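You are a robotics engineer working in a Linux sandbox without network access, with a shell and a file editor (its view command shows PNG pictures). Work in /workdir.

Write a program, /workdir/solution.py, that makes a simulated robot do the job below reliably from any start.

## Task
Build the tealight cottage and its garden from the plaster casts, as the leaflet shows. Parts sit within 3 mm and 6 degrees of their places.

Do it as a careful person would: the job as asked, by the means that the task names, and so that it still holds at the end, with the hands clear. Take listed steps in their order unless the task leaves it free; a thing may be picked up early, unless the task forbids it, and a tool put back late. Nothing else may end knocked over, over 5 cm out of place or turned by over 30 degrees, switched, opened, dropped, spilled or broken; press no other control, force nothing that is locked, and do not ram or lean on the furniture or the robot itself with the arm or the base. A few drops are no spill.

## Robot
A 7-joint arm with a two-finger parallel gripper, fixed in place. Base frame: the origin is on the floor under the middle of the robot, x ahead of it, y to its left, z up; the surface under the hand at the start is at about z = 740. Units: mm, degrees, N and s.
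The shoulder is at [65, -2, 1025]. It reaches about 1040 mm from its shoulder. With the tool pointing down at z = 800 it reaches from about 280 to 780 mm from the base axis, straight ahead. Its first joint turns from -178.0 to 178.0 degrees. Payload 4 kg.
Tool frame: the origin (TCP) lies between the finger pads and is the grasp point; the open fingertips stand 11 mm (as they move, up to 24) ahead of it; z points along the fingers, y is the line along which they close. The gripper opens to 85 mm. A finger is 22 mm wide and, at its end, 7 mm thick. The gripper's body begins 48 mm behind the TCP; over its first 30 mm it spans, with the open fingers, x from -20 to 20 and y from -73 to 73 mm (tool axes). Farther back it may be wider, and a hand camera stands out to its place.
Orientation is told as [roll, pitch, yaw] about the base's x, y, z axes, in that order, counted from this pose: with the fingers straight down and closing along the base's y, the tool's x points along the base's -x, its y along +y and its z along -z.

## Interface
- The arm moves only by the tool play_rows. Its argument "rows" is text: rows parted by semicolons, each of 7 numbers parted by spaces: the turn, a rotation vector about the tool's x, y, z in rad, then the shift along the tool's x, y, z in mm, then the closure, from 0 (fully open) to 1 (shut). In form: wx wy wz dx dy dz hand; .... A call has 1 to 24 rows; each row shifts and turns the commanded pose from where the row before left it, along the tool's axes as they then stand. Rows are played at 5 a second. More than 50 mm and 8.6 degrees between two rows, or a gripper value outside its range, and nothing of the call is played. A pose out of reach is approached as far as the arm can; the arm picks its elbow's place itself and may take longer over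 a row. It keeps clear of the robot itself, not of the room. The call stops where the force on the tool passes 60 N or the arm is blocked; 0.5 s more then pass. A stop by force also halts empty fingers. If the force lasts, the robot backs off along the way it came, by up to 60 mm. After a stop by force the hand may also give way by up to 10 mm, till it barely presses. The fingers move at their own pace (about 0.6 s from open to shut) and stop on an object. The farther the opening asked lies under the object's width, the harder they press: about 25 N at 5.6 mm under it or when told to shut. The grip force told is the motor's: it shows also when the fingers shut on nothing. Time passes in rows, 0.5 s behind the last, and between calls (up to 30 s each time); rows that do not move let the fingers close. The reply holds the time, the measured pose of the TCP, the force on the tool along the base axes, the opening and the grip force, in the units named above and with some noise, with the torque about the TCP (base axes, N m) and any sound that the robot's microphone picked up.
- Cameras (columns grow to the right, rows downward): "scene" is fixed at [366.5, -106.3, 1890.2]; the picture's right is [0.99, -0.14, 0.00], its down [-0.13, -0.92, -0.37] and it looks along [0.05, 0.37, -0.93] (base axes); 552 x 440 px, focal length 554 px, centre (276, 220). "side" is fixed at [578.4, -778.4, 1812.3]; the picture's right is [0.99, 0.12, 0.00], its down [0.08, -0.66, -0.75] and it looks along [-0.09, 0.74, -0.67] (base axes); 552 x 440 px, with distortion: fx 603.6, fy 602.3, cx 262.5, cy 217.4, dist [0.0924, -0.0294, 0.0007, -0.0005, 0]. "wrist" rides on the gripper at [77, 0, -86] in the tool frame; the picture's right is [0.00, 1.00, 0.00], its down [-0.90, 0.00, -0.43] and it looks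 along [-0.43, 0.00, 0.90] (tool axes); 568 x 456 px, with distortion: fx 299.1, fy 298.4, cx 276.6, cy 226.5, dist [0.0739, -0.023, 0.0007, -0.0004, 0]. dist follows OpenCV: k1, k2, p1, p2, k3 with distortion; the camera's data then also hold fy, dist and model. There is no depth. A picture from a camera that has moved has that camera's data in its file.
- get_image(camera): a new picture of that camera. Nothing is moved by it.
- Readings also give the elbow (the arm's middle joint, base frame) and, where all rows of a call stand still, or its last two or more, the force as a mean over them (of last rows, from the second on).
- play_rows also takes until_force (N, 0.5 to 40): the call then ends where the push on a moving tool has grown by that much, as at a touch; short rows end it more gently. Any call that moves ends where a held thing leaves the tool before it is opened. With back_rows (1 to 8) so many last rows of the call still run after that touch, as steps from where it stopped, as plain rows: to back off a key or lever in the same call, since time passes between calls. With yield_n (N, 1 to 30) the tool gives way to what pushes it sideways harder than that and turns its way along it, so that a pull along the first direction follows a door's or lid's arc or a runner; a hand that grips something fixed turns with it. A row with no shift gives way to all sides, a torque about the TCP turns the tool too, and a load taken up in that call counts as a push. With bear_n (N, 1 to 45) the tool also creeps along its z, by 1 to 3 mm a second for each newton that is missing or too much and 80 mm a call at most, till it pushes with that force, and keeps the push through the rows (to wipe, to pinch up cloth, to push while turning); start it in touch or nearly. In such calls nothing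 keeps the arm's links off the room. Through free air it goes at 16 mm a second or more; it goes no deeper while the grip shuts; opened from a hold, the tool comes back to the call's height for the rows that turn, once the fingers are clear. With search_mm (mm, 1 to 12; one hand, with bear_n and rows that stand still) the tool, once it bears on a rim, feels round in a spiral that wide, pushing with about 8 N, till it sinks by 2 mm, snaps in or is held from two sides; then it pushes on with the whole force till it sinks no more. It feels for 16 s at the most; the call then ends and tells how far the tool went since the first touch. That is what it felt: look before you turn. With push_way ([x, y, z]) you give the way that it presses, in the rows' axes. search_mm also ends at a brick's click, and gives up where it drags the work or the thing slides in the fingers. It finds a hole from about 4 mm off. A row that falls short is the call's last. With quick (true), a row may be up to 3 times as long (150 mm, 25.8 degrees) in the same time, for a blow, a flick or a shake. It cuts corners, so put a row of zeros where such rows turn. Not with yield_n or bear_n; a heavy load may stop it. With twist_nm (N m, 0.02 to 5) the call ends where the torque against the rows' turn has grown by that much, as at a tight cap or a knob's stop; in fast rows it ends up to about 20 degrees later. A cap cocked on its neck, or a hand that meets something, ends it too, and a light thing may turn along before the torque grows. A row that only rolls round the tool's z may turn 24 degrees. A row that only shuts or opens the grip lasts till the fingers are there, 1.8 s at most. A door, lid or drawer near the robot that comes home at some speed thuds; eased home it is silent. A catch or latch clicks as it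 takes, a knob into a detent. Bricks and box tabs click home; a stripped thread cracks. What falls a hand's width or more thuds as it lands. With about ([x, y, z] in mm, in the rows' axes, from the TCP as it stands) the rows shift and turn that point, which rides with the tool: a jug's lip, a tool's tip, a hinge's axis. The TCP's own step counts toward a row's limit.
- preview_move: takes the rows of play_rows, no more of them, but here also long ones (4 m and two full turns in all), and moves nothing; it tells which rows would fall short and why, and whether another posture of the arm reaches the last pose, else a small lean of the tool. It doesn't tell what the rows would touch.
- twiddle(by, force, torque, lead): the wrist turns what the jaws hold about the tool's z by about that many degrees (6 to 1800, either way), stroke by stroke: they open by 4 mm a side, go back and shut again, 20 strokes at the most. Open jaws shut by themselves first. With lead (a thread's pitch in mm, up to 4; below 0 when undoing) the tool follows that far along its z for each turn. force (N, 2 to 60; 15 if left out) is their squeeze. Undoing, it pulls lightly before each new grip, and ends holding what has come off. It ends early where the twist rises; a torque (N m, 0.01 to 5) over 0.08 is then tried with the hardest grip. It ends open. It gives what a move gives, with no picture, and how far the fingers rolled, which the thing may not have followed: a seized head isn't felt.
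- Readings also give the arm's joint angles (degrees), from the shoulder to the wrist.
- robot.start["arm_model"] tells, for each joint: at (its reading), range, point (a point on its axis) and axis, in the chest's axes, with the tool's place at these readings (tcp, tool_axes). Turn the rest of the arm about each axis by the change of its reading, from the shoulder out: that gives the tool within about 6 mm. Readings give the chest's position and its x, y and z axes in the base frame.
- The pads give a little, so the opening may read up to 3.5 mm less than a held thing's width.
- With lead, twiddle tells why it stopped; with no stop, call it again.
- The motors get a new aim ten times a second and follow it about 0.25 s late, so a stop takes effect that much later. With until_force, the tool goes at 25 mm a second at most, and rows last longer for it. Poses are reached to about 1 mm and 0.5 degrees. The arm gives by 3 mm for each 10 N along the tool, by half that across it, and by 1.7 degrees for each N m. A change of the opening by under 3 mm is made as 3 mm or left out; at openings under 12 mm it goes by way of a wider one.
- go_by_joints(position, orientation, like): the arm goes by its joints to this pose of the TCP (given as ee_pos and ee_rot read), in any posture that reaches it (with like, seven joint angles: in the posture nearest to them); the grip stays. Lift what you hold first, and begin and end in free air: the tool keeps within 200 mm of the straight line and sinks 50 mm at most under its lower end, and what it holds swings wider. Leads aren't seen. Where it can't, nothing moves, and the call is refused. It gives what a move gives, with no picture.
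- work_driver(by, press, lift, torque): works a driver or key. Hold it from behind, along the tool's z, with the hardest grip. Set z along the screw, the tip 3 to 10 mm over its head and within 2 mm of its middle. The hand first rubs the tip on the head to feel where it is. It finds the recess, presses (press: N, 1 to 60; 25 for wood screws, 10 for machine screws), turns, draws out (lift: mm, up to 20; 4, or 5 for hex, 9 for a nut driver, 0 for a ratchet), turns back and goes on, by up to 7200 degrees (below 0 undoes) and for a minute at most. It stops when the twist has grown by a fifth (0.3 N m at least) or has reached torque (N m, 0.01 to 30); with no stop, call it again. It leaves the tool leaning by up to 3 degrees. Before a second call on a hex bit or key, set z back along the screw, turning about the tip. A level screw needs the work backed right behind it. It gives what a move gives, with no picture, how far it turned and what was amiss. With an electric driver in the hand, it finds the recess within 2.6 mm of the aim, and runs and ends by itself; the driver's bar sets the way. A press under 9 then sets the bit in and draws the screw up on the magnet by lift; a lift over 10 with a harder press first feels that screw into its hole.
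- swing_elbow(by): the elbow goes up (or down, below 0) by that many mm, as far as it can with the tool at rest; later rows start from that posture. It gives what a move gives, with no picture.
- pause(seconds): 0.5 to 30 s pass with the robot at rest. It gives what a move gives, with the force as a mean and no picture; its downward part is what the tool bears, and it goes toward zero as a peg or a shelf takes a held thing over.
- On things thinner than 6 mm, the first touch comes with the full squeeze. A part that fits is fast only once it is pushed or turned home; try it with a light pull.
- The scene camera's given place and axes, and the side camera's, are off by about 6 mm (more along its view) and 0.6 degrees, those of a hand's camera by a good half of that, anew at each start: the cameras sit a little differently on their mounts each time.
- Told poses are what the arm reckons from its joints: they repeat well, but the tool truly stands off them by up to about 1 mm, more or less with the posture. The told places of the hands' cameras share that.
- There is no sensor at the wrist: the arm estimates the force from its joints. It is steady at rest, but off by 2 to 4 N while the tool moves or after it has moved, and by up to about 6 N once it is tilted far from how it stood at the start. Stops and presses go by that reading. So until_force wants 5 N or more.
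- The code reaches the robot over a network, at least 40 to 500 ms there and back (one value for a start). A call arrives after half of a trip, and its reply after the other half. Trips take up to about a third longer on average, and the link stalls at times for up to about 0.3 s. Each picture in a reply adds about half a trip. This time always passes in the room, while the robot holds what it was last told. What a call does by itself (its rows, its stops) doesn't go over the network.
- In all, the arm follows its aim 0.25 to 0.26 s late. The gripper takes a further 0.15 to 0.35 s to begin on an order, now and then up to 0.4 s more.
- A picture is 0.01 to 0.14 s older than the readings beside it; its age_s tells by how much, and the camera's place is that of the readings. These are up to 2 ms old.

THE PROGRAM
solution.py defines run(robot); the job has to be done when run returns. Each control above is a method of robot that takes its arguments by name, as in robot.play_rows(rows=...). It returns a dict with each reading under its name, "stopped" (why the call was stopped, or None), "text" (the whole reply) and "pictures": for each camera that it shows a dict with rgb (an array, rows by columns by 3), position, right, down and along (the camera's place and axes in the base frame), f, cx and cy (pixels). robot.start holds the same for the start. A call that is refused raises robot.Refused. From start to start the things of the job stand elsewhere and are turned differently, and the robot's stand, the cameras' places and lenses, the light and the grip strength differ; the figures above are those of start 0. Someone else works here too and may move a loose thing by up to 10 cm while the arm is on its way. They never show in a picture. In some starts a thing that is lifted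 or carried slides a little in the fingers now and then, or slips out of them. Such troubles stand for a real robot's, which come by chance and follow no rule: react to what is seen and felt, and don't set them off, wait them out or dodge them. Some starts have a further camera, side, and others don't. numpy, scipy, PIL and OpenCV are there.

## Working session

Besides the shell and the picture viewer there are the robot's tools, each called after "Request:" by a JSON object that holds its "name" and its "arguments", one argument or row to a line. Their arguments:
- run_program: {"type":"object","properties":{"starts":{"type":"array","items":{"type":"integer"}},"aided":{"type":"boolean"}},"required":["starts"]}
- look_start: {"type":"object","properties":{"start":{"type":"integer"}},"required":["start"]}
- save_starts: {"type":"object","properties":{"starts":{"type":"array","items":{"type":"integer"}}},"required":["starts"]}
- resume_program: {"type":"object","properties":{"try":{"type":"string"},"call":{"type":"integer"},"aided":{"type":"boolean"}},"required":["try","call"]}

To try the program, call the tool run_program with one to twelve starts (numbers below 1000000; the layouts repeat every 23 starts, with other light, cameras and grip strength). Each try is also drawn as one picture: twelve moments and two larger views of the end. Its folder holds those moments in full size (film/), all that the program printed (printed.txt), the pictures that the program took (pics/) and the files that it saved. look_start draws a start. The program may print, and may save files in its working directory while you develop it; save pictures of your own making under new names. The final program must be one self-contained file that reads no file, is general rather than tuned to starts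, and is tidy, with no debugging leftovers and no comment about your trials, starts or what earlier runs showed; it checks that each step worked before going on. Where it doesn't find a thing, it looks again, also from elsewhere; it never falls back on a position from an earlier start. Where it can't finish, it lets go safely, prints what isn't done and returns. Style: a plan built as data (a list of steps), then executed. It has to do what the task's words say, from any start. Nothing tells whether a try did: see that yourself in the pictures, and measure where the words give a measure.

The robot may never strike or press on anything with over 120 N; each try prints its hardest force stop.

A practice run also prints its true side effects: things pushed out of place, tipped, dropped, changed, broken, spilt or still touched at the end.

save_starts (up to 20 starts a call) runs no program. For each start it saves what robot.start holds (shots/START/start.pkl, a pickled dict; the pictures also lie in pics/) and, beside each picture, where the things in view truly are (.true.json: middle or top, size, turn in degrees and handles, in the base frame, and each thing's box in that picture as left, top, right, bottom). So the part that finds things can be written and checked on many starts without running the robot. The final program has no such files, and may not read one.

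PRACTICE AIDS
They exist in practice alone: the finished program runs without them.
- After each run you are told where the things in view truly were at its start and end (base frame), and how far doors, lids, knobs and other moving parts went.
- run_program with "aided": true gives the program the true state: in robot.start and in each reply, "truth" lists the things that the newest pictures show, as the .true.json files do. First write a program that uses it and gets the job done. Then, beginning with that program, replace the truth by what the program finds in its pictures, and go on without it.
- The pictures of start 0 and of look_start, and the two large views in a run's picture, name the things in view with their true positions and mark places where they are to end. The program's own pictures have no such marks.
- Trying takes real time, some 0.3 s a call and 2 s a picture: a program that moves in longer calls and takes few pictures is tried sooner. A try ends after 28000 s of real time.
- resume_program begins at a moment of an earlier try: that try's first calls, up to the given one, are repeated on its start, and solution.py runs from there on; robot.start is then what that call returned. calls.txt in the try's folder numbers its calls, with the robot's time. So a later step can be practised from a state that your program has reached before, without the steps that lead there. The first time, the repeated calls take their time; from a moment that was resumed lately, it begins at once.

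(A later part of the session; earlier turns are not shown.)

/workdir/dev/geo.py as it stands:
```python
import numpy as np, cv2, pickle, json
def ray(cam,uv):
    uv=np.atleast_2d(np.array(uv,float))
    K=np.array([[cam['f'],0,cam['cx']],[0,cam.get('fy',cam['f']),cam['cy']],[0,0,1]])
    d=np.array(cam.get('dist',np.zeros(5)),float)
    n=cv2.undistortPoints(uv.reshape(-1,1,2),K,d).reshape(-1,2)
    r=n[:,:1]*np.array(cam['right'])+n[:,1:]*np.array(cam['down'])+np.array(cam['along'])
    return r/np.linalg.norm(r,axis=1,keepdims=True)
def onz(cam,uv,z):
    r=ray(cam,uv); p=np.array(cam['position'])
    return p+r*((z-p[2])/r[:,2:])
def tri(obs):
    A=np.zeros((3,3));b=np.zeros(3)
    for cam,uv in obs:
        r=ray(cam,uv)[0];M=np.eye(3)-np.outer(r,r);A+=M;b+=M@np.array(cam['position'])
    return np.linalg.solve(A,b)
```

View /workdir/view/a.png

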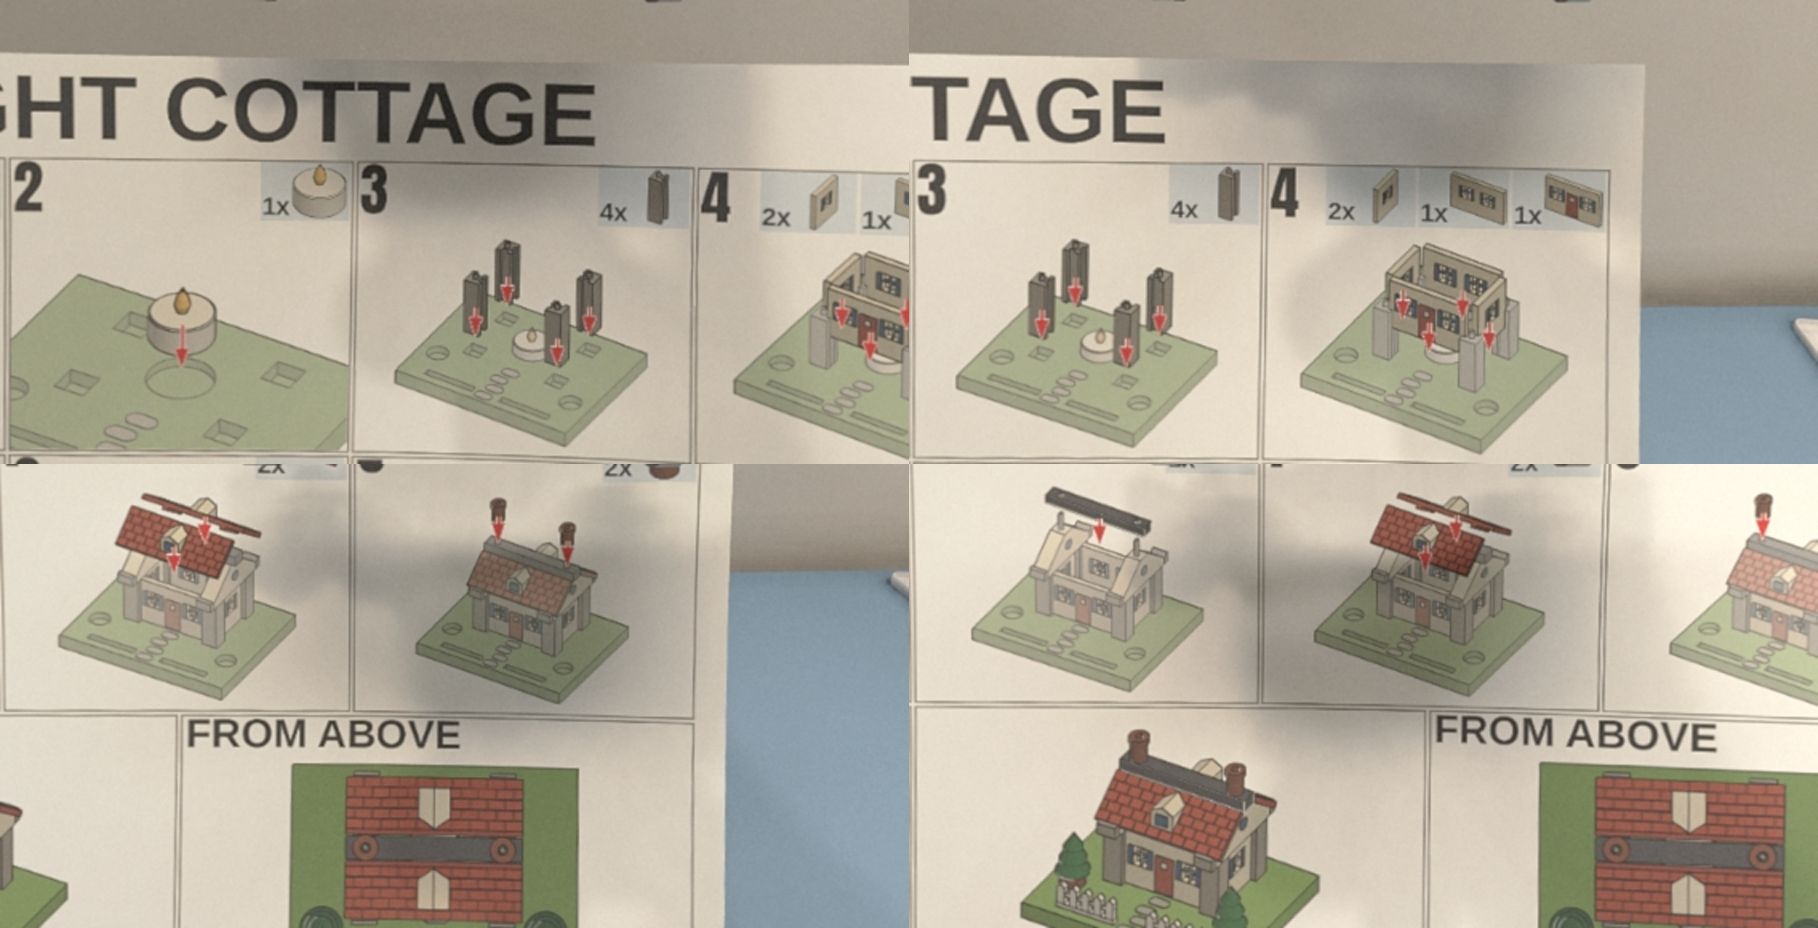

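```bash
cd /workdir; python3 -c "
import sys;sys.path.insert(0,'dev')
from geo import *
s=pickle.load(open('shots/0/start.pkl','rb'));P=s['pictures']
print(onz(P['scene'],[(166,163),(458,231),(321,304),(361,296),(442,320),(376,355),(474,311)],755))
"
cat > solution.py <<'E'
import numpy as np, cv2, pickle
from scipy.spatial.transform import Rotation as Rot
R0=np.diag([-1.,1,-1])
def R_of(rpy): return Rot.from_euler('xyz',rpy,degrees=True).as_matrix()@R0
def rpy_of(R): return Rot.from_matrix(R@R0).as_euler('xyz',degrees=True)
CAM_P=np.array([77.,0,-86])
CAM_R=np.array([[0,1,0],[-0.903,0,-0.429],[-0.429,0,0.903]]).T
def look_pose(target,az,tilt,dist):
    a=np.radians(az);t=np.radians(tilt)
    along=np.array([np.cos(a)*np.sin(t),np.sin(a)*np.sin(t),-np.cos(t)])
    right=np.array([-np.sin(a),np.cos(a),0])
    down=np.cross(along,right)
    Rc=np.array([right,down,along]).T
    R=Rc@np.linalg.inv(CAM_R)
    R=Rot.from_matrix(R).as_matrix()
    p=np.array(target)-along*dist-R@CAM_P
    return p,R
def run(robot):
    log=[]
    st={'p':np.array(robot.start['ee_pos'])}
    def go(p,R):
        r=robot.go_by_joints(position=list(map(float,p)),orientation=rpy_of(R).tolist()); st['p']=np.array(r['ee_pos']); st['R']=R_of(r['ee_rot']); return r
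    def vert(dz):
        d=st['R'].T@np.array([0,0,dz]);n=int(np.ceil(abs(dz)/40))
        r=robot.play_rows(rows=';'.join(['0 0 0 %f %f %f 0'%tuple(d/n)]*n)); st['p']=np.array(r['ee_pos']); return r
    def view(name,t,az,tilt,dist,zmin=0):
        p,R=look_pose(t,az,tilt,dist)
        p[2]=max(p[2],zmin)
        try:
            up=max(0,900-p[2])
            go(p+[0,0,up],R)
            if up: vert(-up)
            r=robot.pause(seconds=0.5)
            g=robot.get_image(camera='wrist')
            log.append((name,az,tilt,{k:v for k,v in r.items() if k!='pictures'},g['pictures']['wrist']))
            if up: vert(up)
            print(len(log)-1,name,az,tilt,r['ee_pos'],r['stopped'])
        except robot.Refused as e: print('refused',name,az,tilt,e)
    for az in (-106,-16,74,164):
        view('base',[398,271,756],az,25.4,200)
    for az in (-16,74):
        view('base',[398,271,756],az,0,190)
    view('base',[398,271,756],74,45,200)
    for az in (-40,50,140,-130):
        view('post',[326,112,800],az,25.4,140,830)
    view('post',[326,112,812],50,0,140,830)
    view('post',[326,112,790],50,55,130,800)
    view('post',[326,112,790],-40,55,130,800)
    for az,tilt in ((-60,25.4),(30,25.4),(120,25.4),(120,0),(120,60),(75,50)):
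        view('gable',[-9,564,780],az,tilt,135,815)
    for az,tilt in ((-47,25.4),(43,25.4),(133,25.4),(43,0),(43,60),(-47,60)):
        view('slab',[785,250,750],az,tilt,150,785)
    for az,tilt in ((-25,25.4),(65,25.4),(65,0),(-25,60),(65,55)):
        view('ridge',[490,125,748],az,tilt,150,800)
    for az,tilt in ((20,25.4),(20,0),(20,60)):
        view('tea',[595,220,760],az,tilt,140,790)
    for az,tilt in ((0,25.4),(0,0),(0,60)):
        view('fir',[576,1,780],az,tilt,135,815)
    for az,tilt in ((45,25.4),(-45,25.4),(135,25.4),(-135,25.4),(45,55),(-135,45)):
        view('rack',[250,392,780],az,tilt,180,830)
    view('rack',[195,336,770],45,50,135,830)
    view('rack',[293,435,785],45,35,135,830)
    view('rack',[293,435,785],-135,35,135,830)
    view('rack',[293,435,785],-45,25,135,830)
    view('rack',[195,336,770],-45,25,135,830)
    pickle.dump(log,open('log.pkl','wb'))
E
```

```text
[[195.98393676 517.7991692  755.        ]
 [819.40588198 263.92097128 755.        ]
 [495.25491214 144.23676065 755.        ]
 [581.01744963 149.70326572 755.        ]
 [736.62494023  77.55848857 755.        ]
 [587.70451426  26.47941665 755.        ]
 [806.91206965  86.87801936 755.        ]]
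```

Request:
{"name": "run_program", "arguments": {
  "starts": [0]
}}

```text
start 0: the program ran to its end; ended at 425 s after 212 calls; force stops 0; side effects: none; picture: runs/004_start0/film.png
truly, at the start (base frame, mm): garden base middle [398.0, 271.0, 748.0], turned -106.0 degrees; battery tealight middle [620.0, 233.0, 757.0], turned -88.0 degrees; corner post middle [326.0, 112.0, 776.0], turned -40.0 degrees; corner post middle [250.0, 188.0, 776.0], turned 152.0 degrees; corner post middle [526.0, 398.0, 776.0], turned -84.0 degrees; corner post middle [74.0, 480.0, 776.0], turned 148.0 degrees; picket fence middle [180.0, 322.0, 764.0], turned -45.0 degrees; picket fence middle [209.0, 350.0, 764.0], turned -45.0 degrees; side wall middle [237.0, 378.0, 776.0], turned -45.0 degrees; side wall middle [265.0, 407.0, 776.0], turned -45.0 degrees; door wall middle [293.0, 435.0, 776.0], turned -45.0 degrees; window wall middle [322.0, 463.0, 776.0], turned -45.0 degrees; cottage gable middle [-9.0, 564.0, 770.0], turned -60.0 degrees; roof slab middle [801.0, 61.0, 754.0], turned -47.0 degrees; chimney pot middle [569.0, 205.0, 752.0], turned -111.0 degrees; potted fir middle [576.0, 1.0, 769.0], turned -29.0 degrees
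truly, at the end (base frame, mm): garden base middle [398.0, 271.0, 748.0], turned -106.0 degrees; battery tealight middle [620.0, 233.0, 757.0], turned -88.0 degrees; corner post middle [326.0, 112.0, 776.0], turned -40.0 degrees; corner post middle [250.0, 188.0, 776.0], turned 152.0 degrees; corner post middle [526.0, 398.0, 776.0], turned -84.0 degrees; corner post middle [74.0, 480.0, 776.0], turned 148.0 degrees; picket fence middle [180.0, 322.0, 764.0], turned -45.0 degrees; picket fence middle [209.0, 350.0, 764.0], turned -45.0 degrees; side wall middle [237.0, 378.0, 776.0], turned -45.0 degrees; side wall middle [265.0, 407.0, 776.0], turned -45.0 degrees; door wall middle [293.0, 435.0, 776.0], turned -45.0 degrees; window wall middle [322.0, 463.0, 776.0], turned -45.0 degrees; cottage gable middle [-9.0, 564.0, 770.0], turned -60.0 degrees; roof slab middle [801.0, 61.0, 754.0], turned -47.0 degrees; chimney pot middle [569.0, 205.0, 752.0], turned -111.0 degrees; potted fir middle [576.0, 1.0, 769.0], turned -29.0 degrees
0 base -106 25.4 [400.2, 279.1, 850.7] None
1 base -16 25.4 [388.5, 273.9, 850.8] None
2 base 74 25.4 [395.6, 262.2, 850.5] None
3 base 164 25.4 [406.6, 268.6, 850.6] None
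4 base -16 0 [429.0, 262.4, 835.2] None
5 base 74 0 [407.2, 302.2, 835.4] None
6 base 74 45 [387.0, 232.6, 842.7] None
7 post -40 25.4 [339.1, 102.1, 840.6] None
8 post 50 25.4 [336.6, 125.2, 840.8] None
9 post 140 25.4 [312.9, 123.0, 840.3] None
10 post -130 25.4 [315.0, 98.9, 840.6] None
11 post 50 0 [347.1, 136.9, 841.6] None
refused post 50 55 it found no way there; nothing moved
12 post -40 55 [327.9, 110.0, 827.5] None
13 gable -60 25.4 [0.4, 548.0, 816.3] None
14 gable 30 25.4 [7.6, 573.5, 816.1] None
15 gable 120 25.4 [-18.4, 580.5, 816.1] None
refused gable 120 0 it found no way there; nothing moved
16 gable 120 60 [-6.5, 559.9, 820.8] None
17 gable 75 50 [-8.3, 566.1, 821.1] None
refused slab -47 25.4 it found no way there; nothing moved
refused slab 43 25.4 it found no way there; nothing moved
refused slab 133 25.4 it found no way there; nothing moved
refused slab 43 0 it found no way there; nothing moved
18 slab 43 60 [771.9, 237.7, 797.9] None
19 slab -47 60 [773.1, 262.4, 798.1] None
20 ridge -25 25.4 [501.3, 119.9, 800.2] None
21 ridge 65 25.4 [495.6, 135.7, 800.2] None
22 ridge 65 0 [503.9, 154.6, 800.4] None
23 ridge -25 60 [473.7, 132.1, 800.3] None
24 ridge 65 55 [484.0, 112.9, 800.0] None
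25 tea 20 25.4 [611.1, 225.3, 800.4] None
refused tea 20 0 it found no way there; nothing moved
26 tea 20 60 [585.8, 217.6, 803.4] None
27 fir 0 25.4 [594.6, 1.6, 816.4] None
28 fir 0 0 [609.1, 0.9, 814.9] None
29 fir 0 60 [571.5, 0.7, 820.2] None
30 rack 45 25.4 [250.4, 391.6, 857.2] None
31 rack -45 25.4 [250.4, 392.5, 856.9] None
32 rack 135 25.4 [250.6, 392.0, 856.9] None
33 rack -135 25.4 [250.5, 391.8, 856.7] None
34 rack 45 55 [223.2, 365.2, 846.5] None
35 rack -135 45 [268.4, 409.9, 852.5] None
36 rack 45 50 [196.8, 337.6, 830.3] None
37 rack 45 35 [301.6, 444.0, 830.6] None
38 rack -135 35 [284.2, 425.7, 830.8] None
39 rack -45 25 [306.6, 421.1, 830.3] None
40 rack -45 25 [208.4, 322.4, 830.1] None
```

```bash
cd /workdir; cat > dev/show.py <<'E'
import sys,cv2,numpy as np,pickle
log=pickle.load(open(sys.argv[1],'rb'));n=int(sys.argv[2]);sc=float(sys.argv[3])
x0,y0,x1,y1=map(int,sys.argv[4].split(','))
ims=[]
for i in map(int,sys.argv[5:]):
    im=log[i][-1]['rgb'][y0:y1,x0:x1,::-1]
    im=np.clip((im/255.)**0.75*255,0,255).astype('uint8')
    im=cv2.resize(im,None,fx=sc,fy=sc,interpolation=cv2.INTER_CUBIC)
    cv2.putText(im,'%d %s %s %s'%(i,*log[i][:3]),(5,18),0,0.55,(0,255,255),2); ims.append(im)
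while len(ims)%n: ims.append(np.zeros_like(ims[0]))
cv2.imwrite('view/a.png',np.vstack([np.hstack(ims[i:i+n]) for i in range(0,len(ims),n)]))
E
python3 dev/show.py runs/004_start0/log.pkl 3 1 0,0,568,456 0 1 2 4 5 6; cp view/a.png view/b.png;  python3 dev/show.py runs/004_start0/log.pkl 3 3 190,130,370,330 7 8 9 10 11 12
```

```text
(no output)
```

View /workdir/view/b.png

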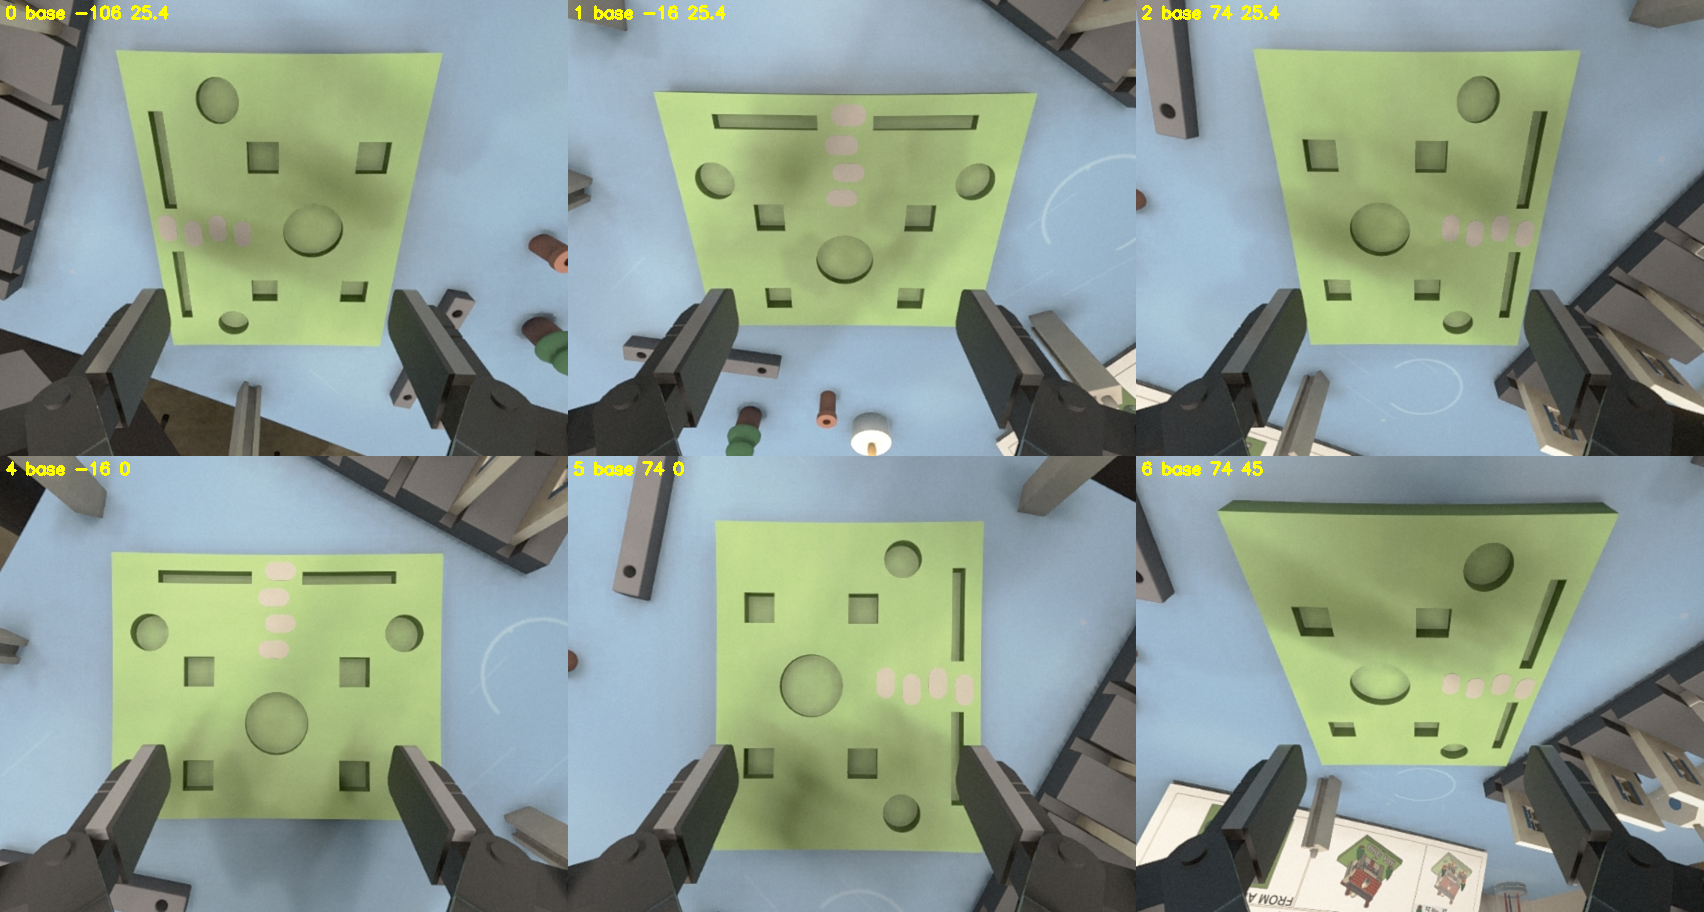

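View /workdir/view/a.png

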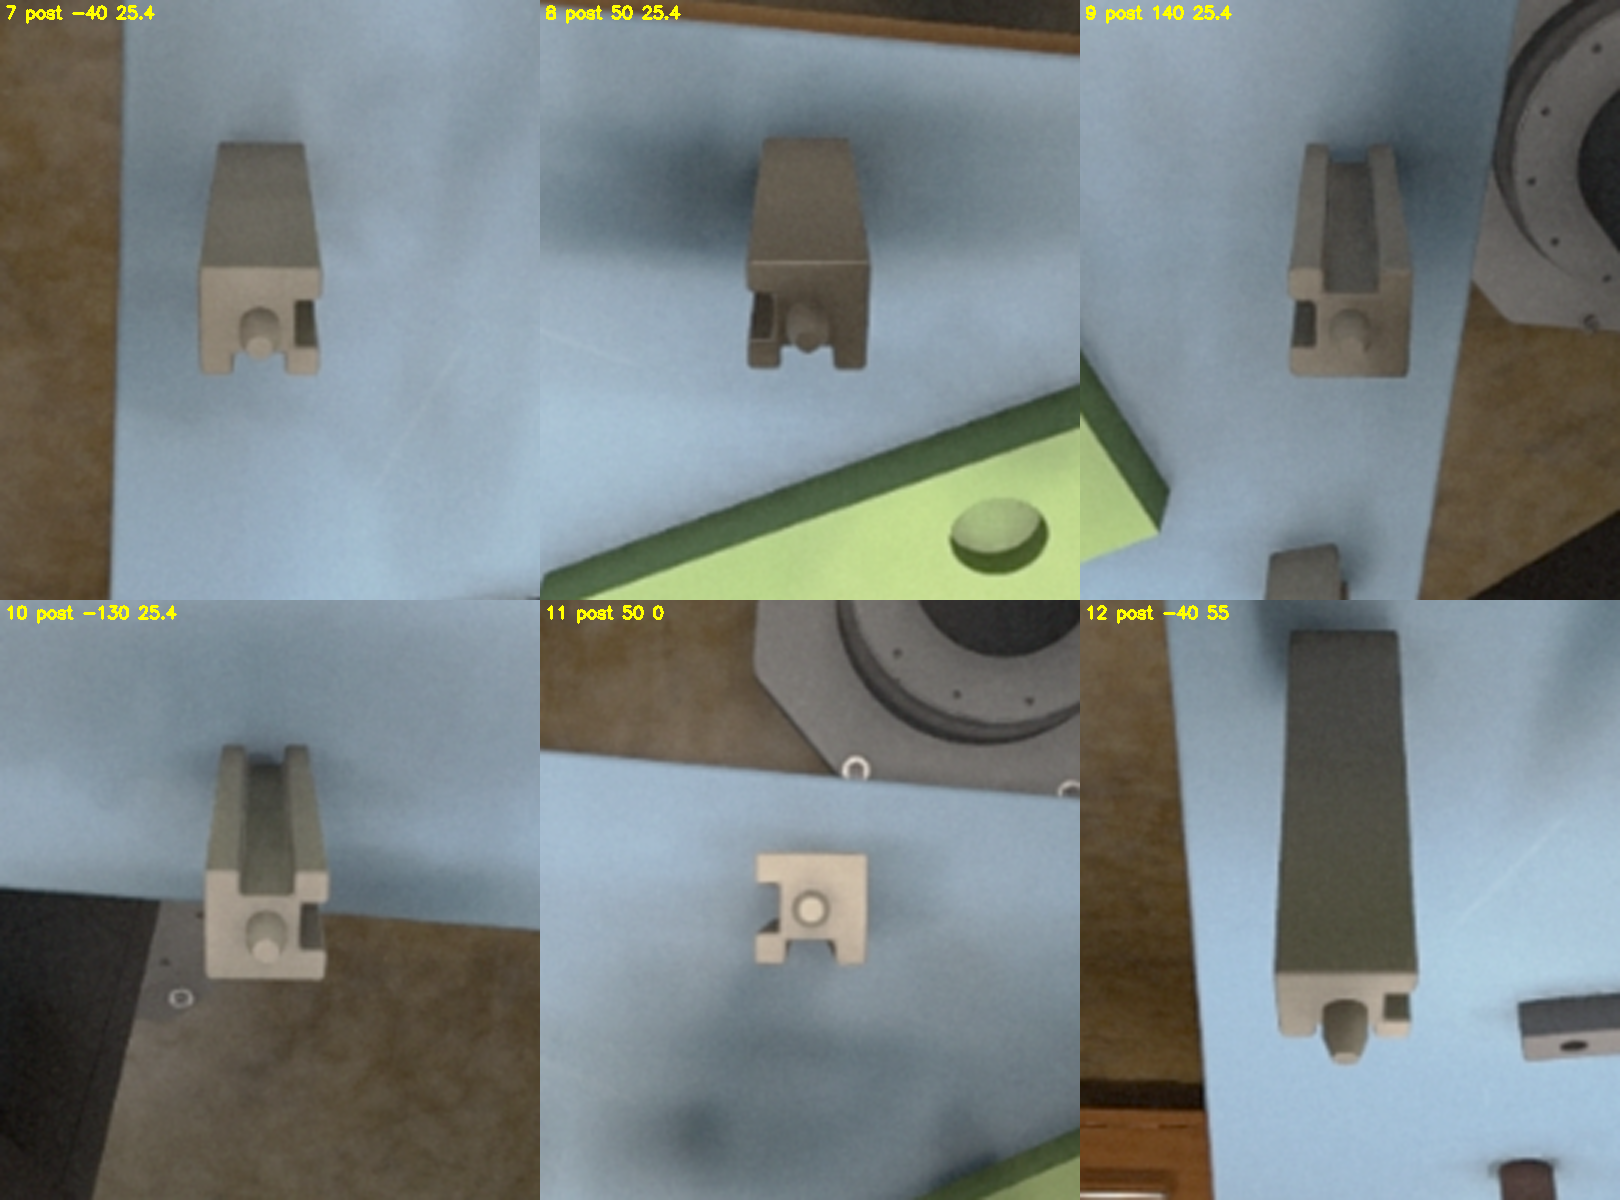

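```bash
cd /workdir; python3 dev/show.py runs/004_start0/log.pkl 3 1.7 110,70,450,370 13 14 15 16 17 18; cp view/a.png view/b.png;  python3 dev/show.py runs/004_start0/log.pkl 3 1.7 110,70,450,370 19 20 21 22 23 24
```

```text
(no output)
```

View /workdir/view/b.png

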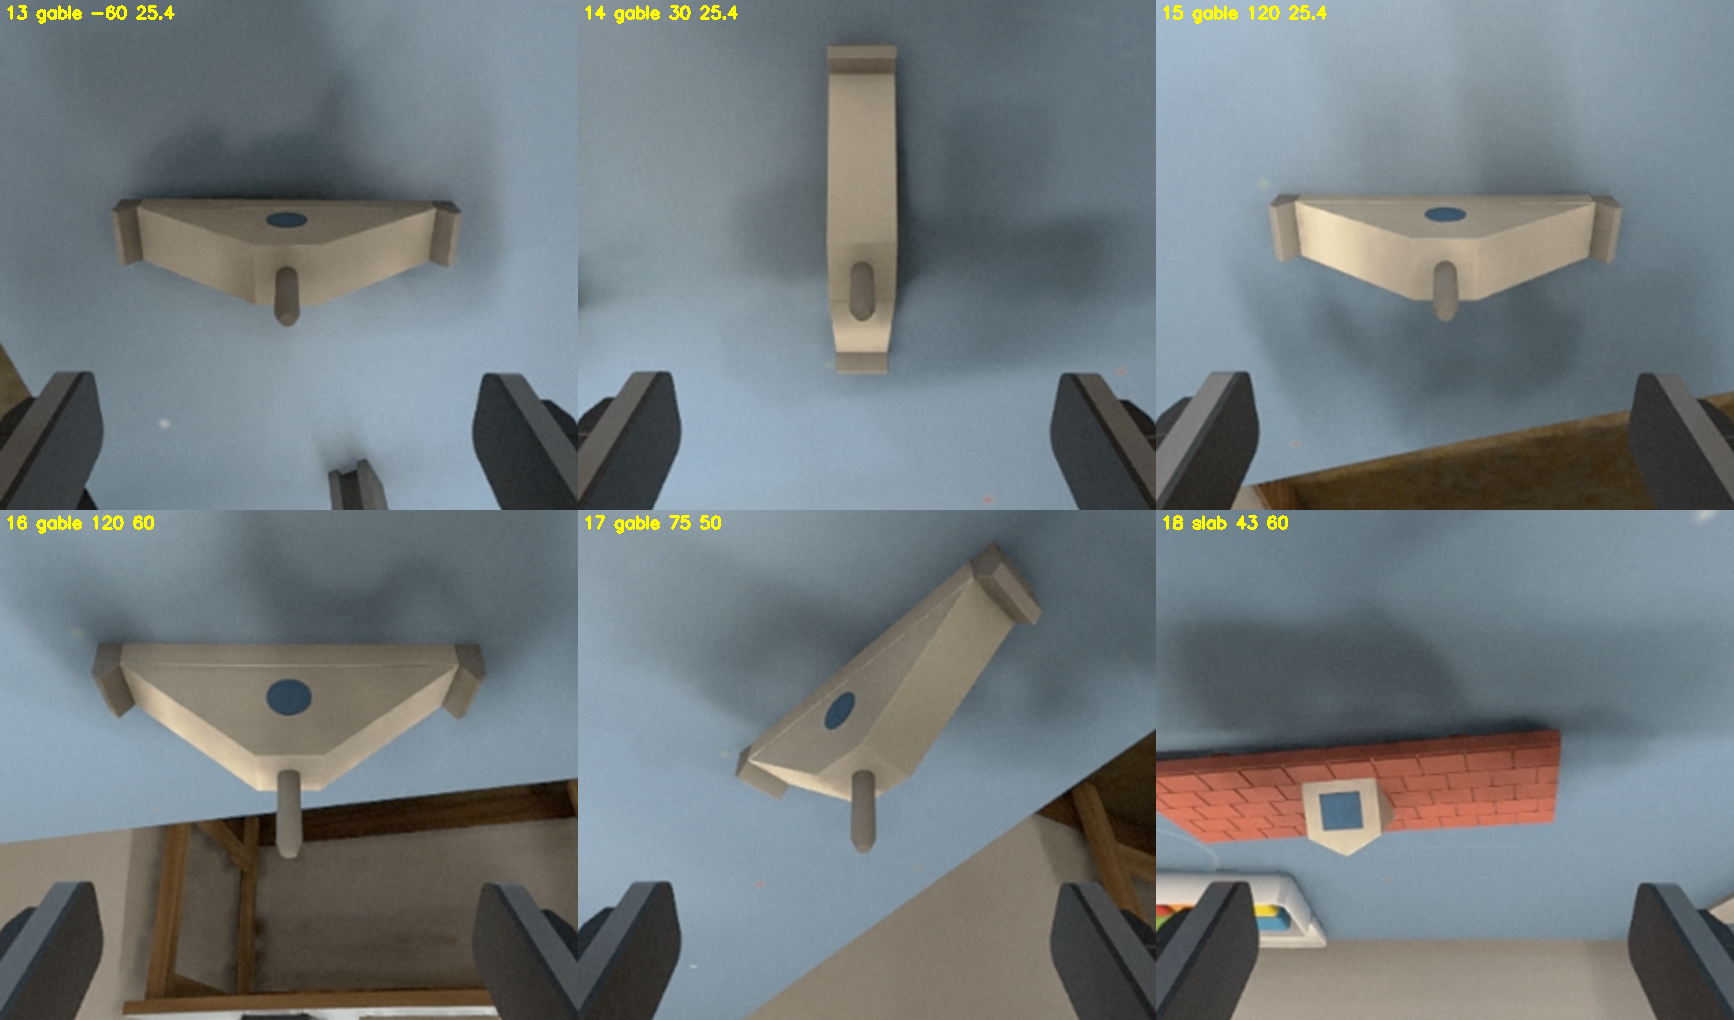

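View /workdir/view/a.png

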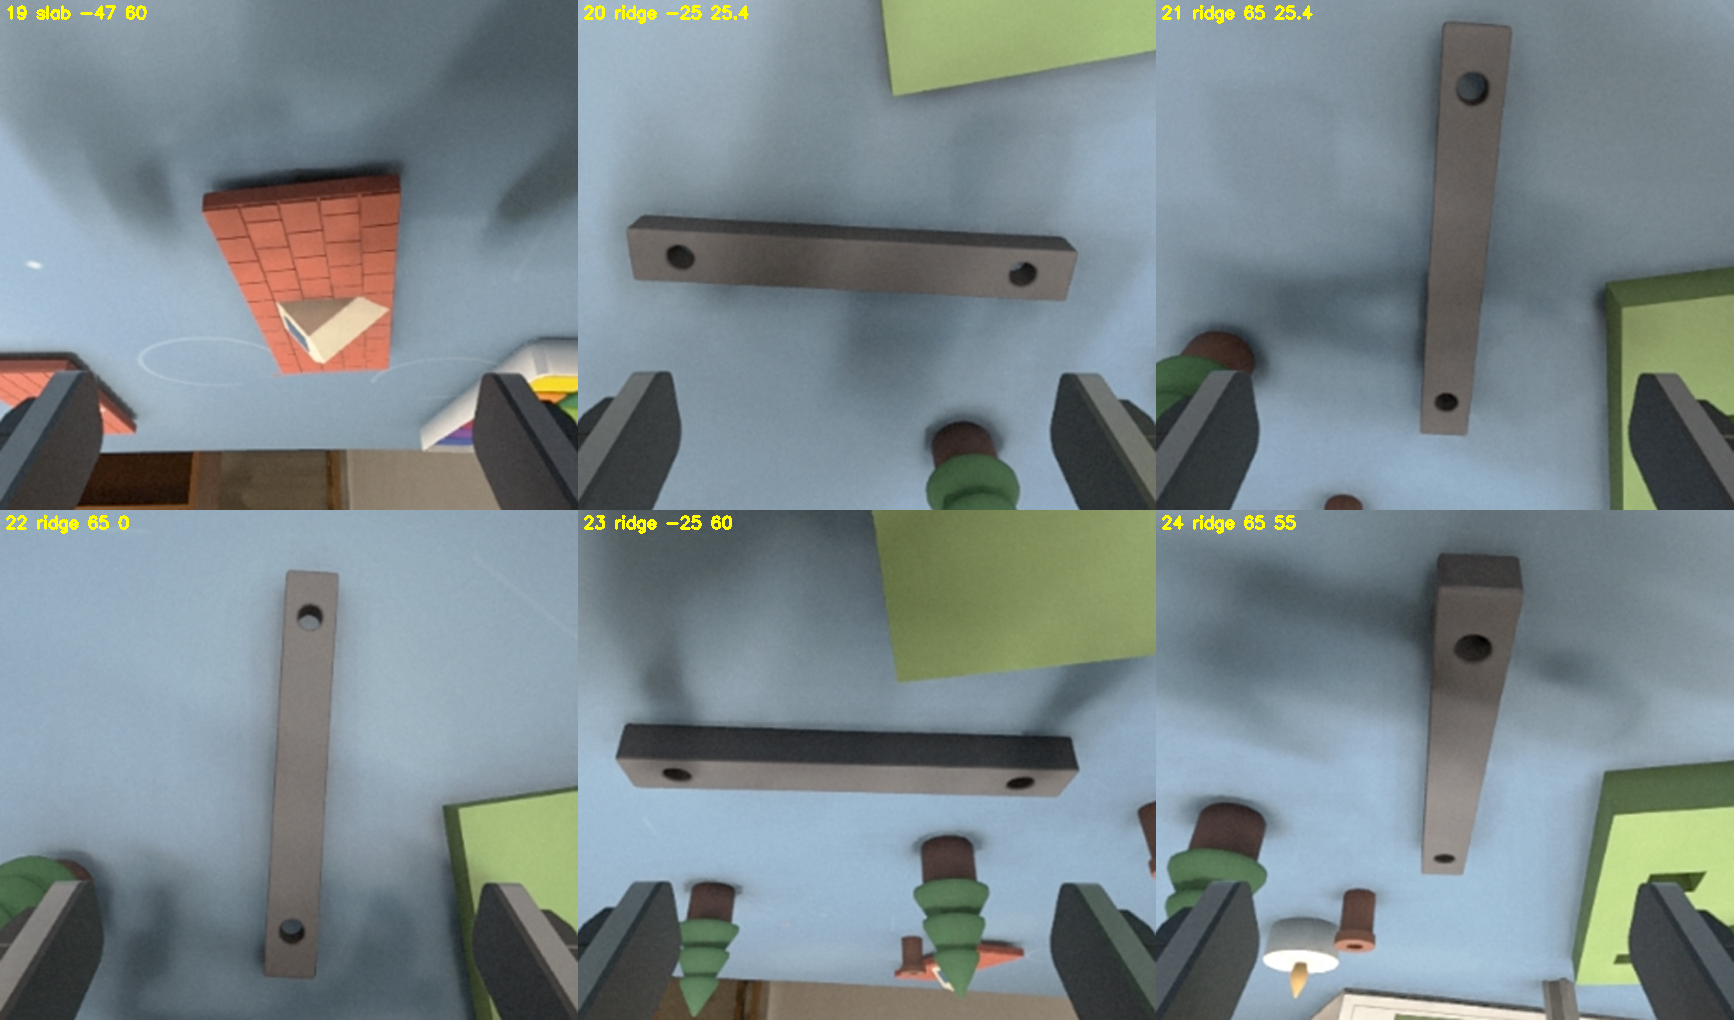

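```bash
cd /workdir; python3 dev/show.py runs/004_start0/log.pkl 3 1 0,0,568,456 30 31 33 34 35 36 37 38 39; cp view/a.png view/b.png;  python3 dev/show.py runs/004_start0/log.pkl 4 1.9 170,110,400,350 25 26 27 29
```

```text
(no output)
```

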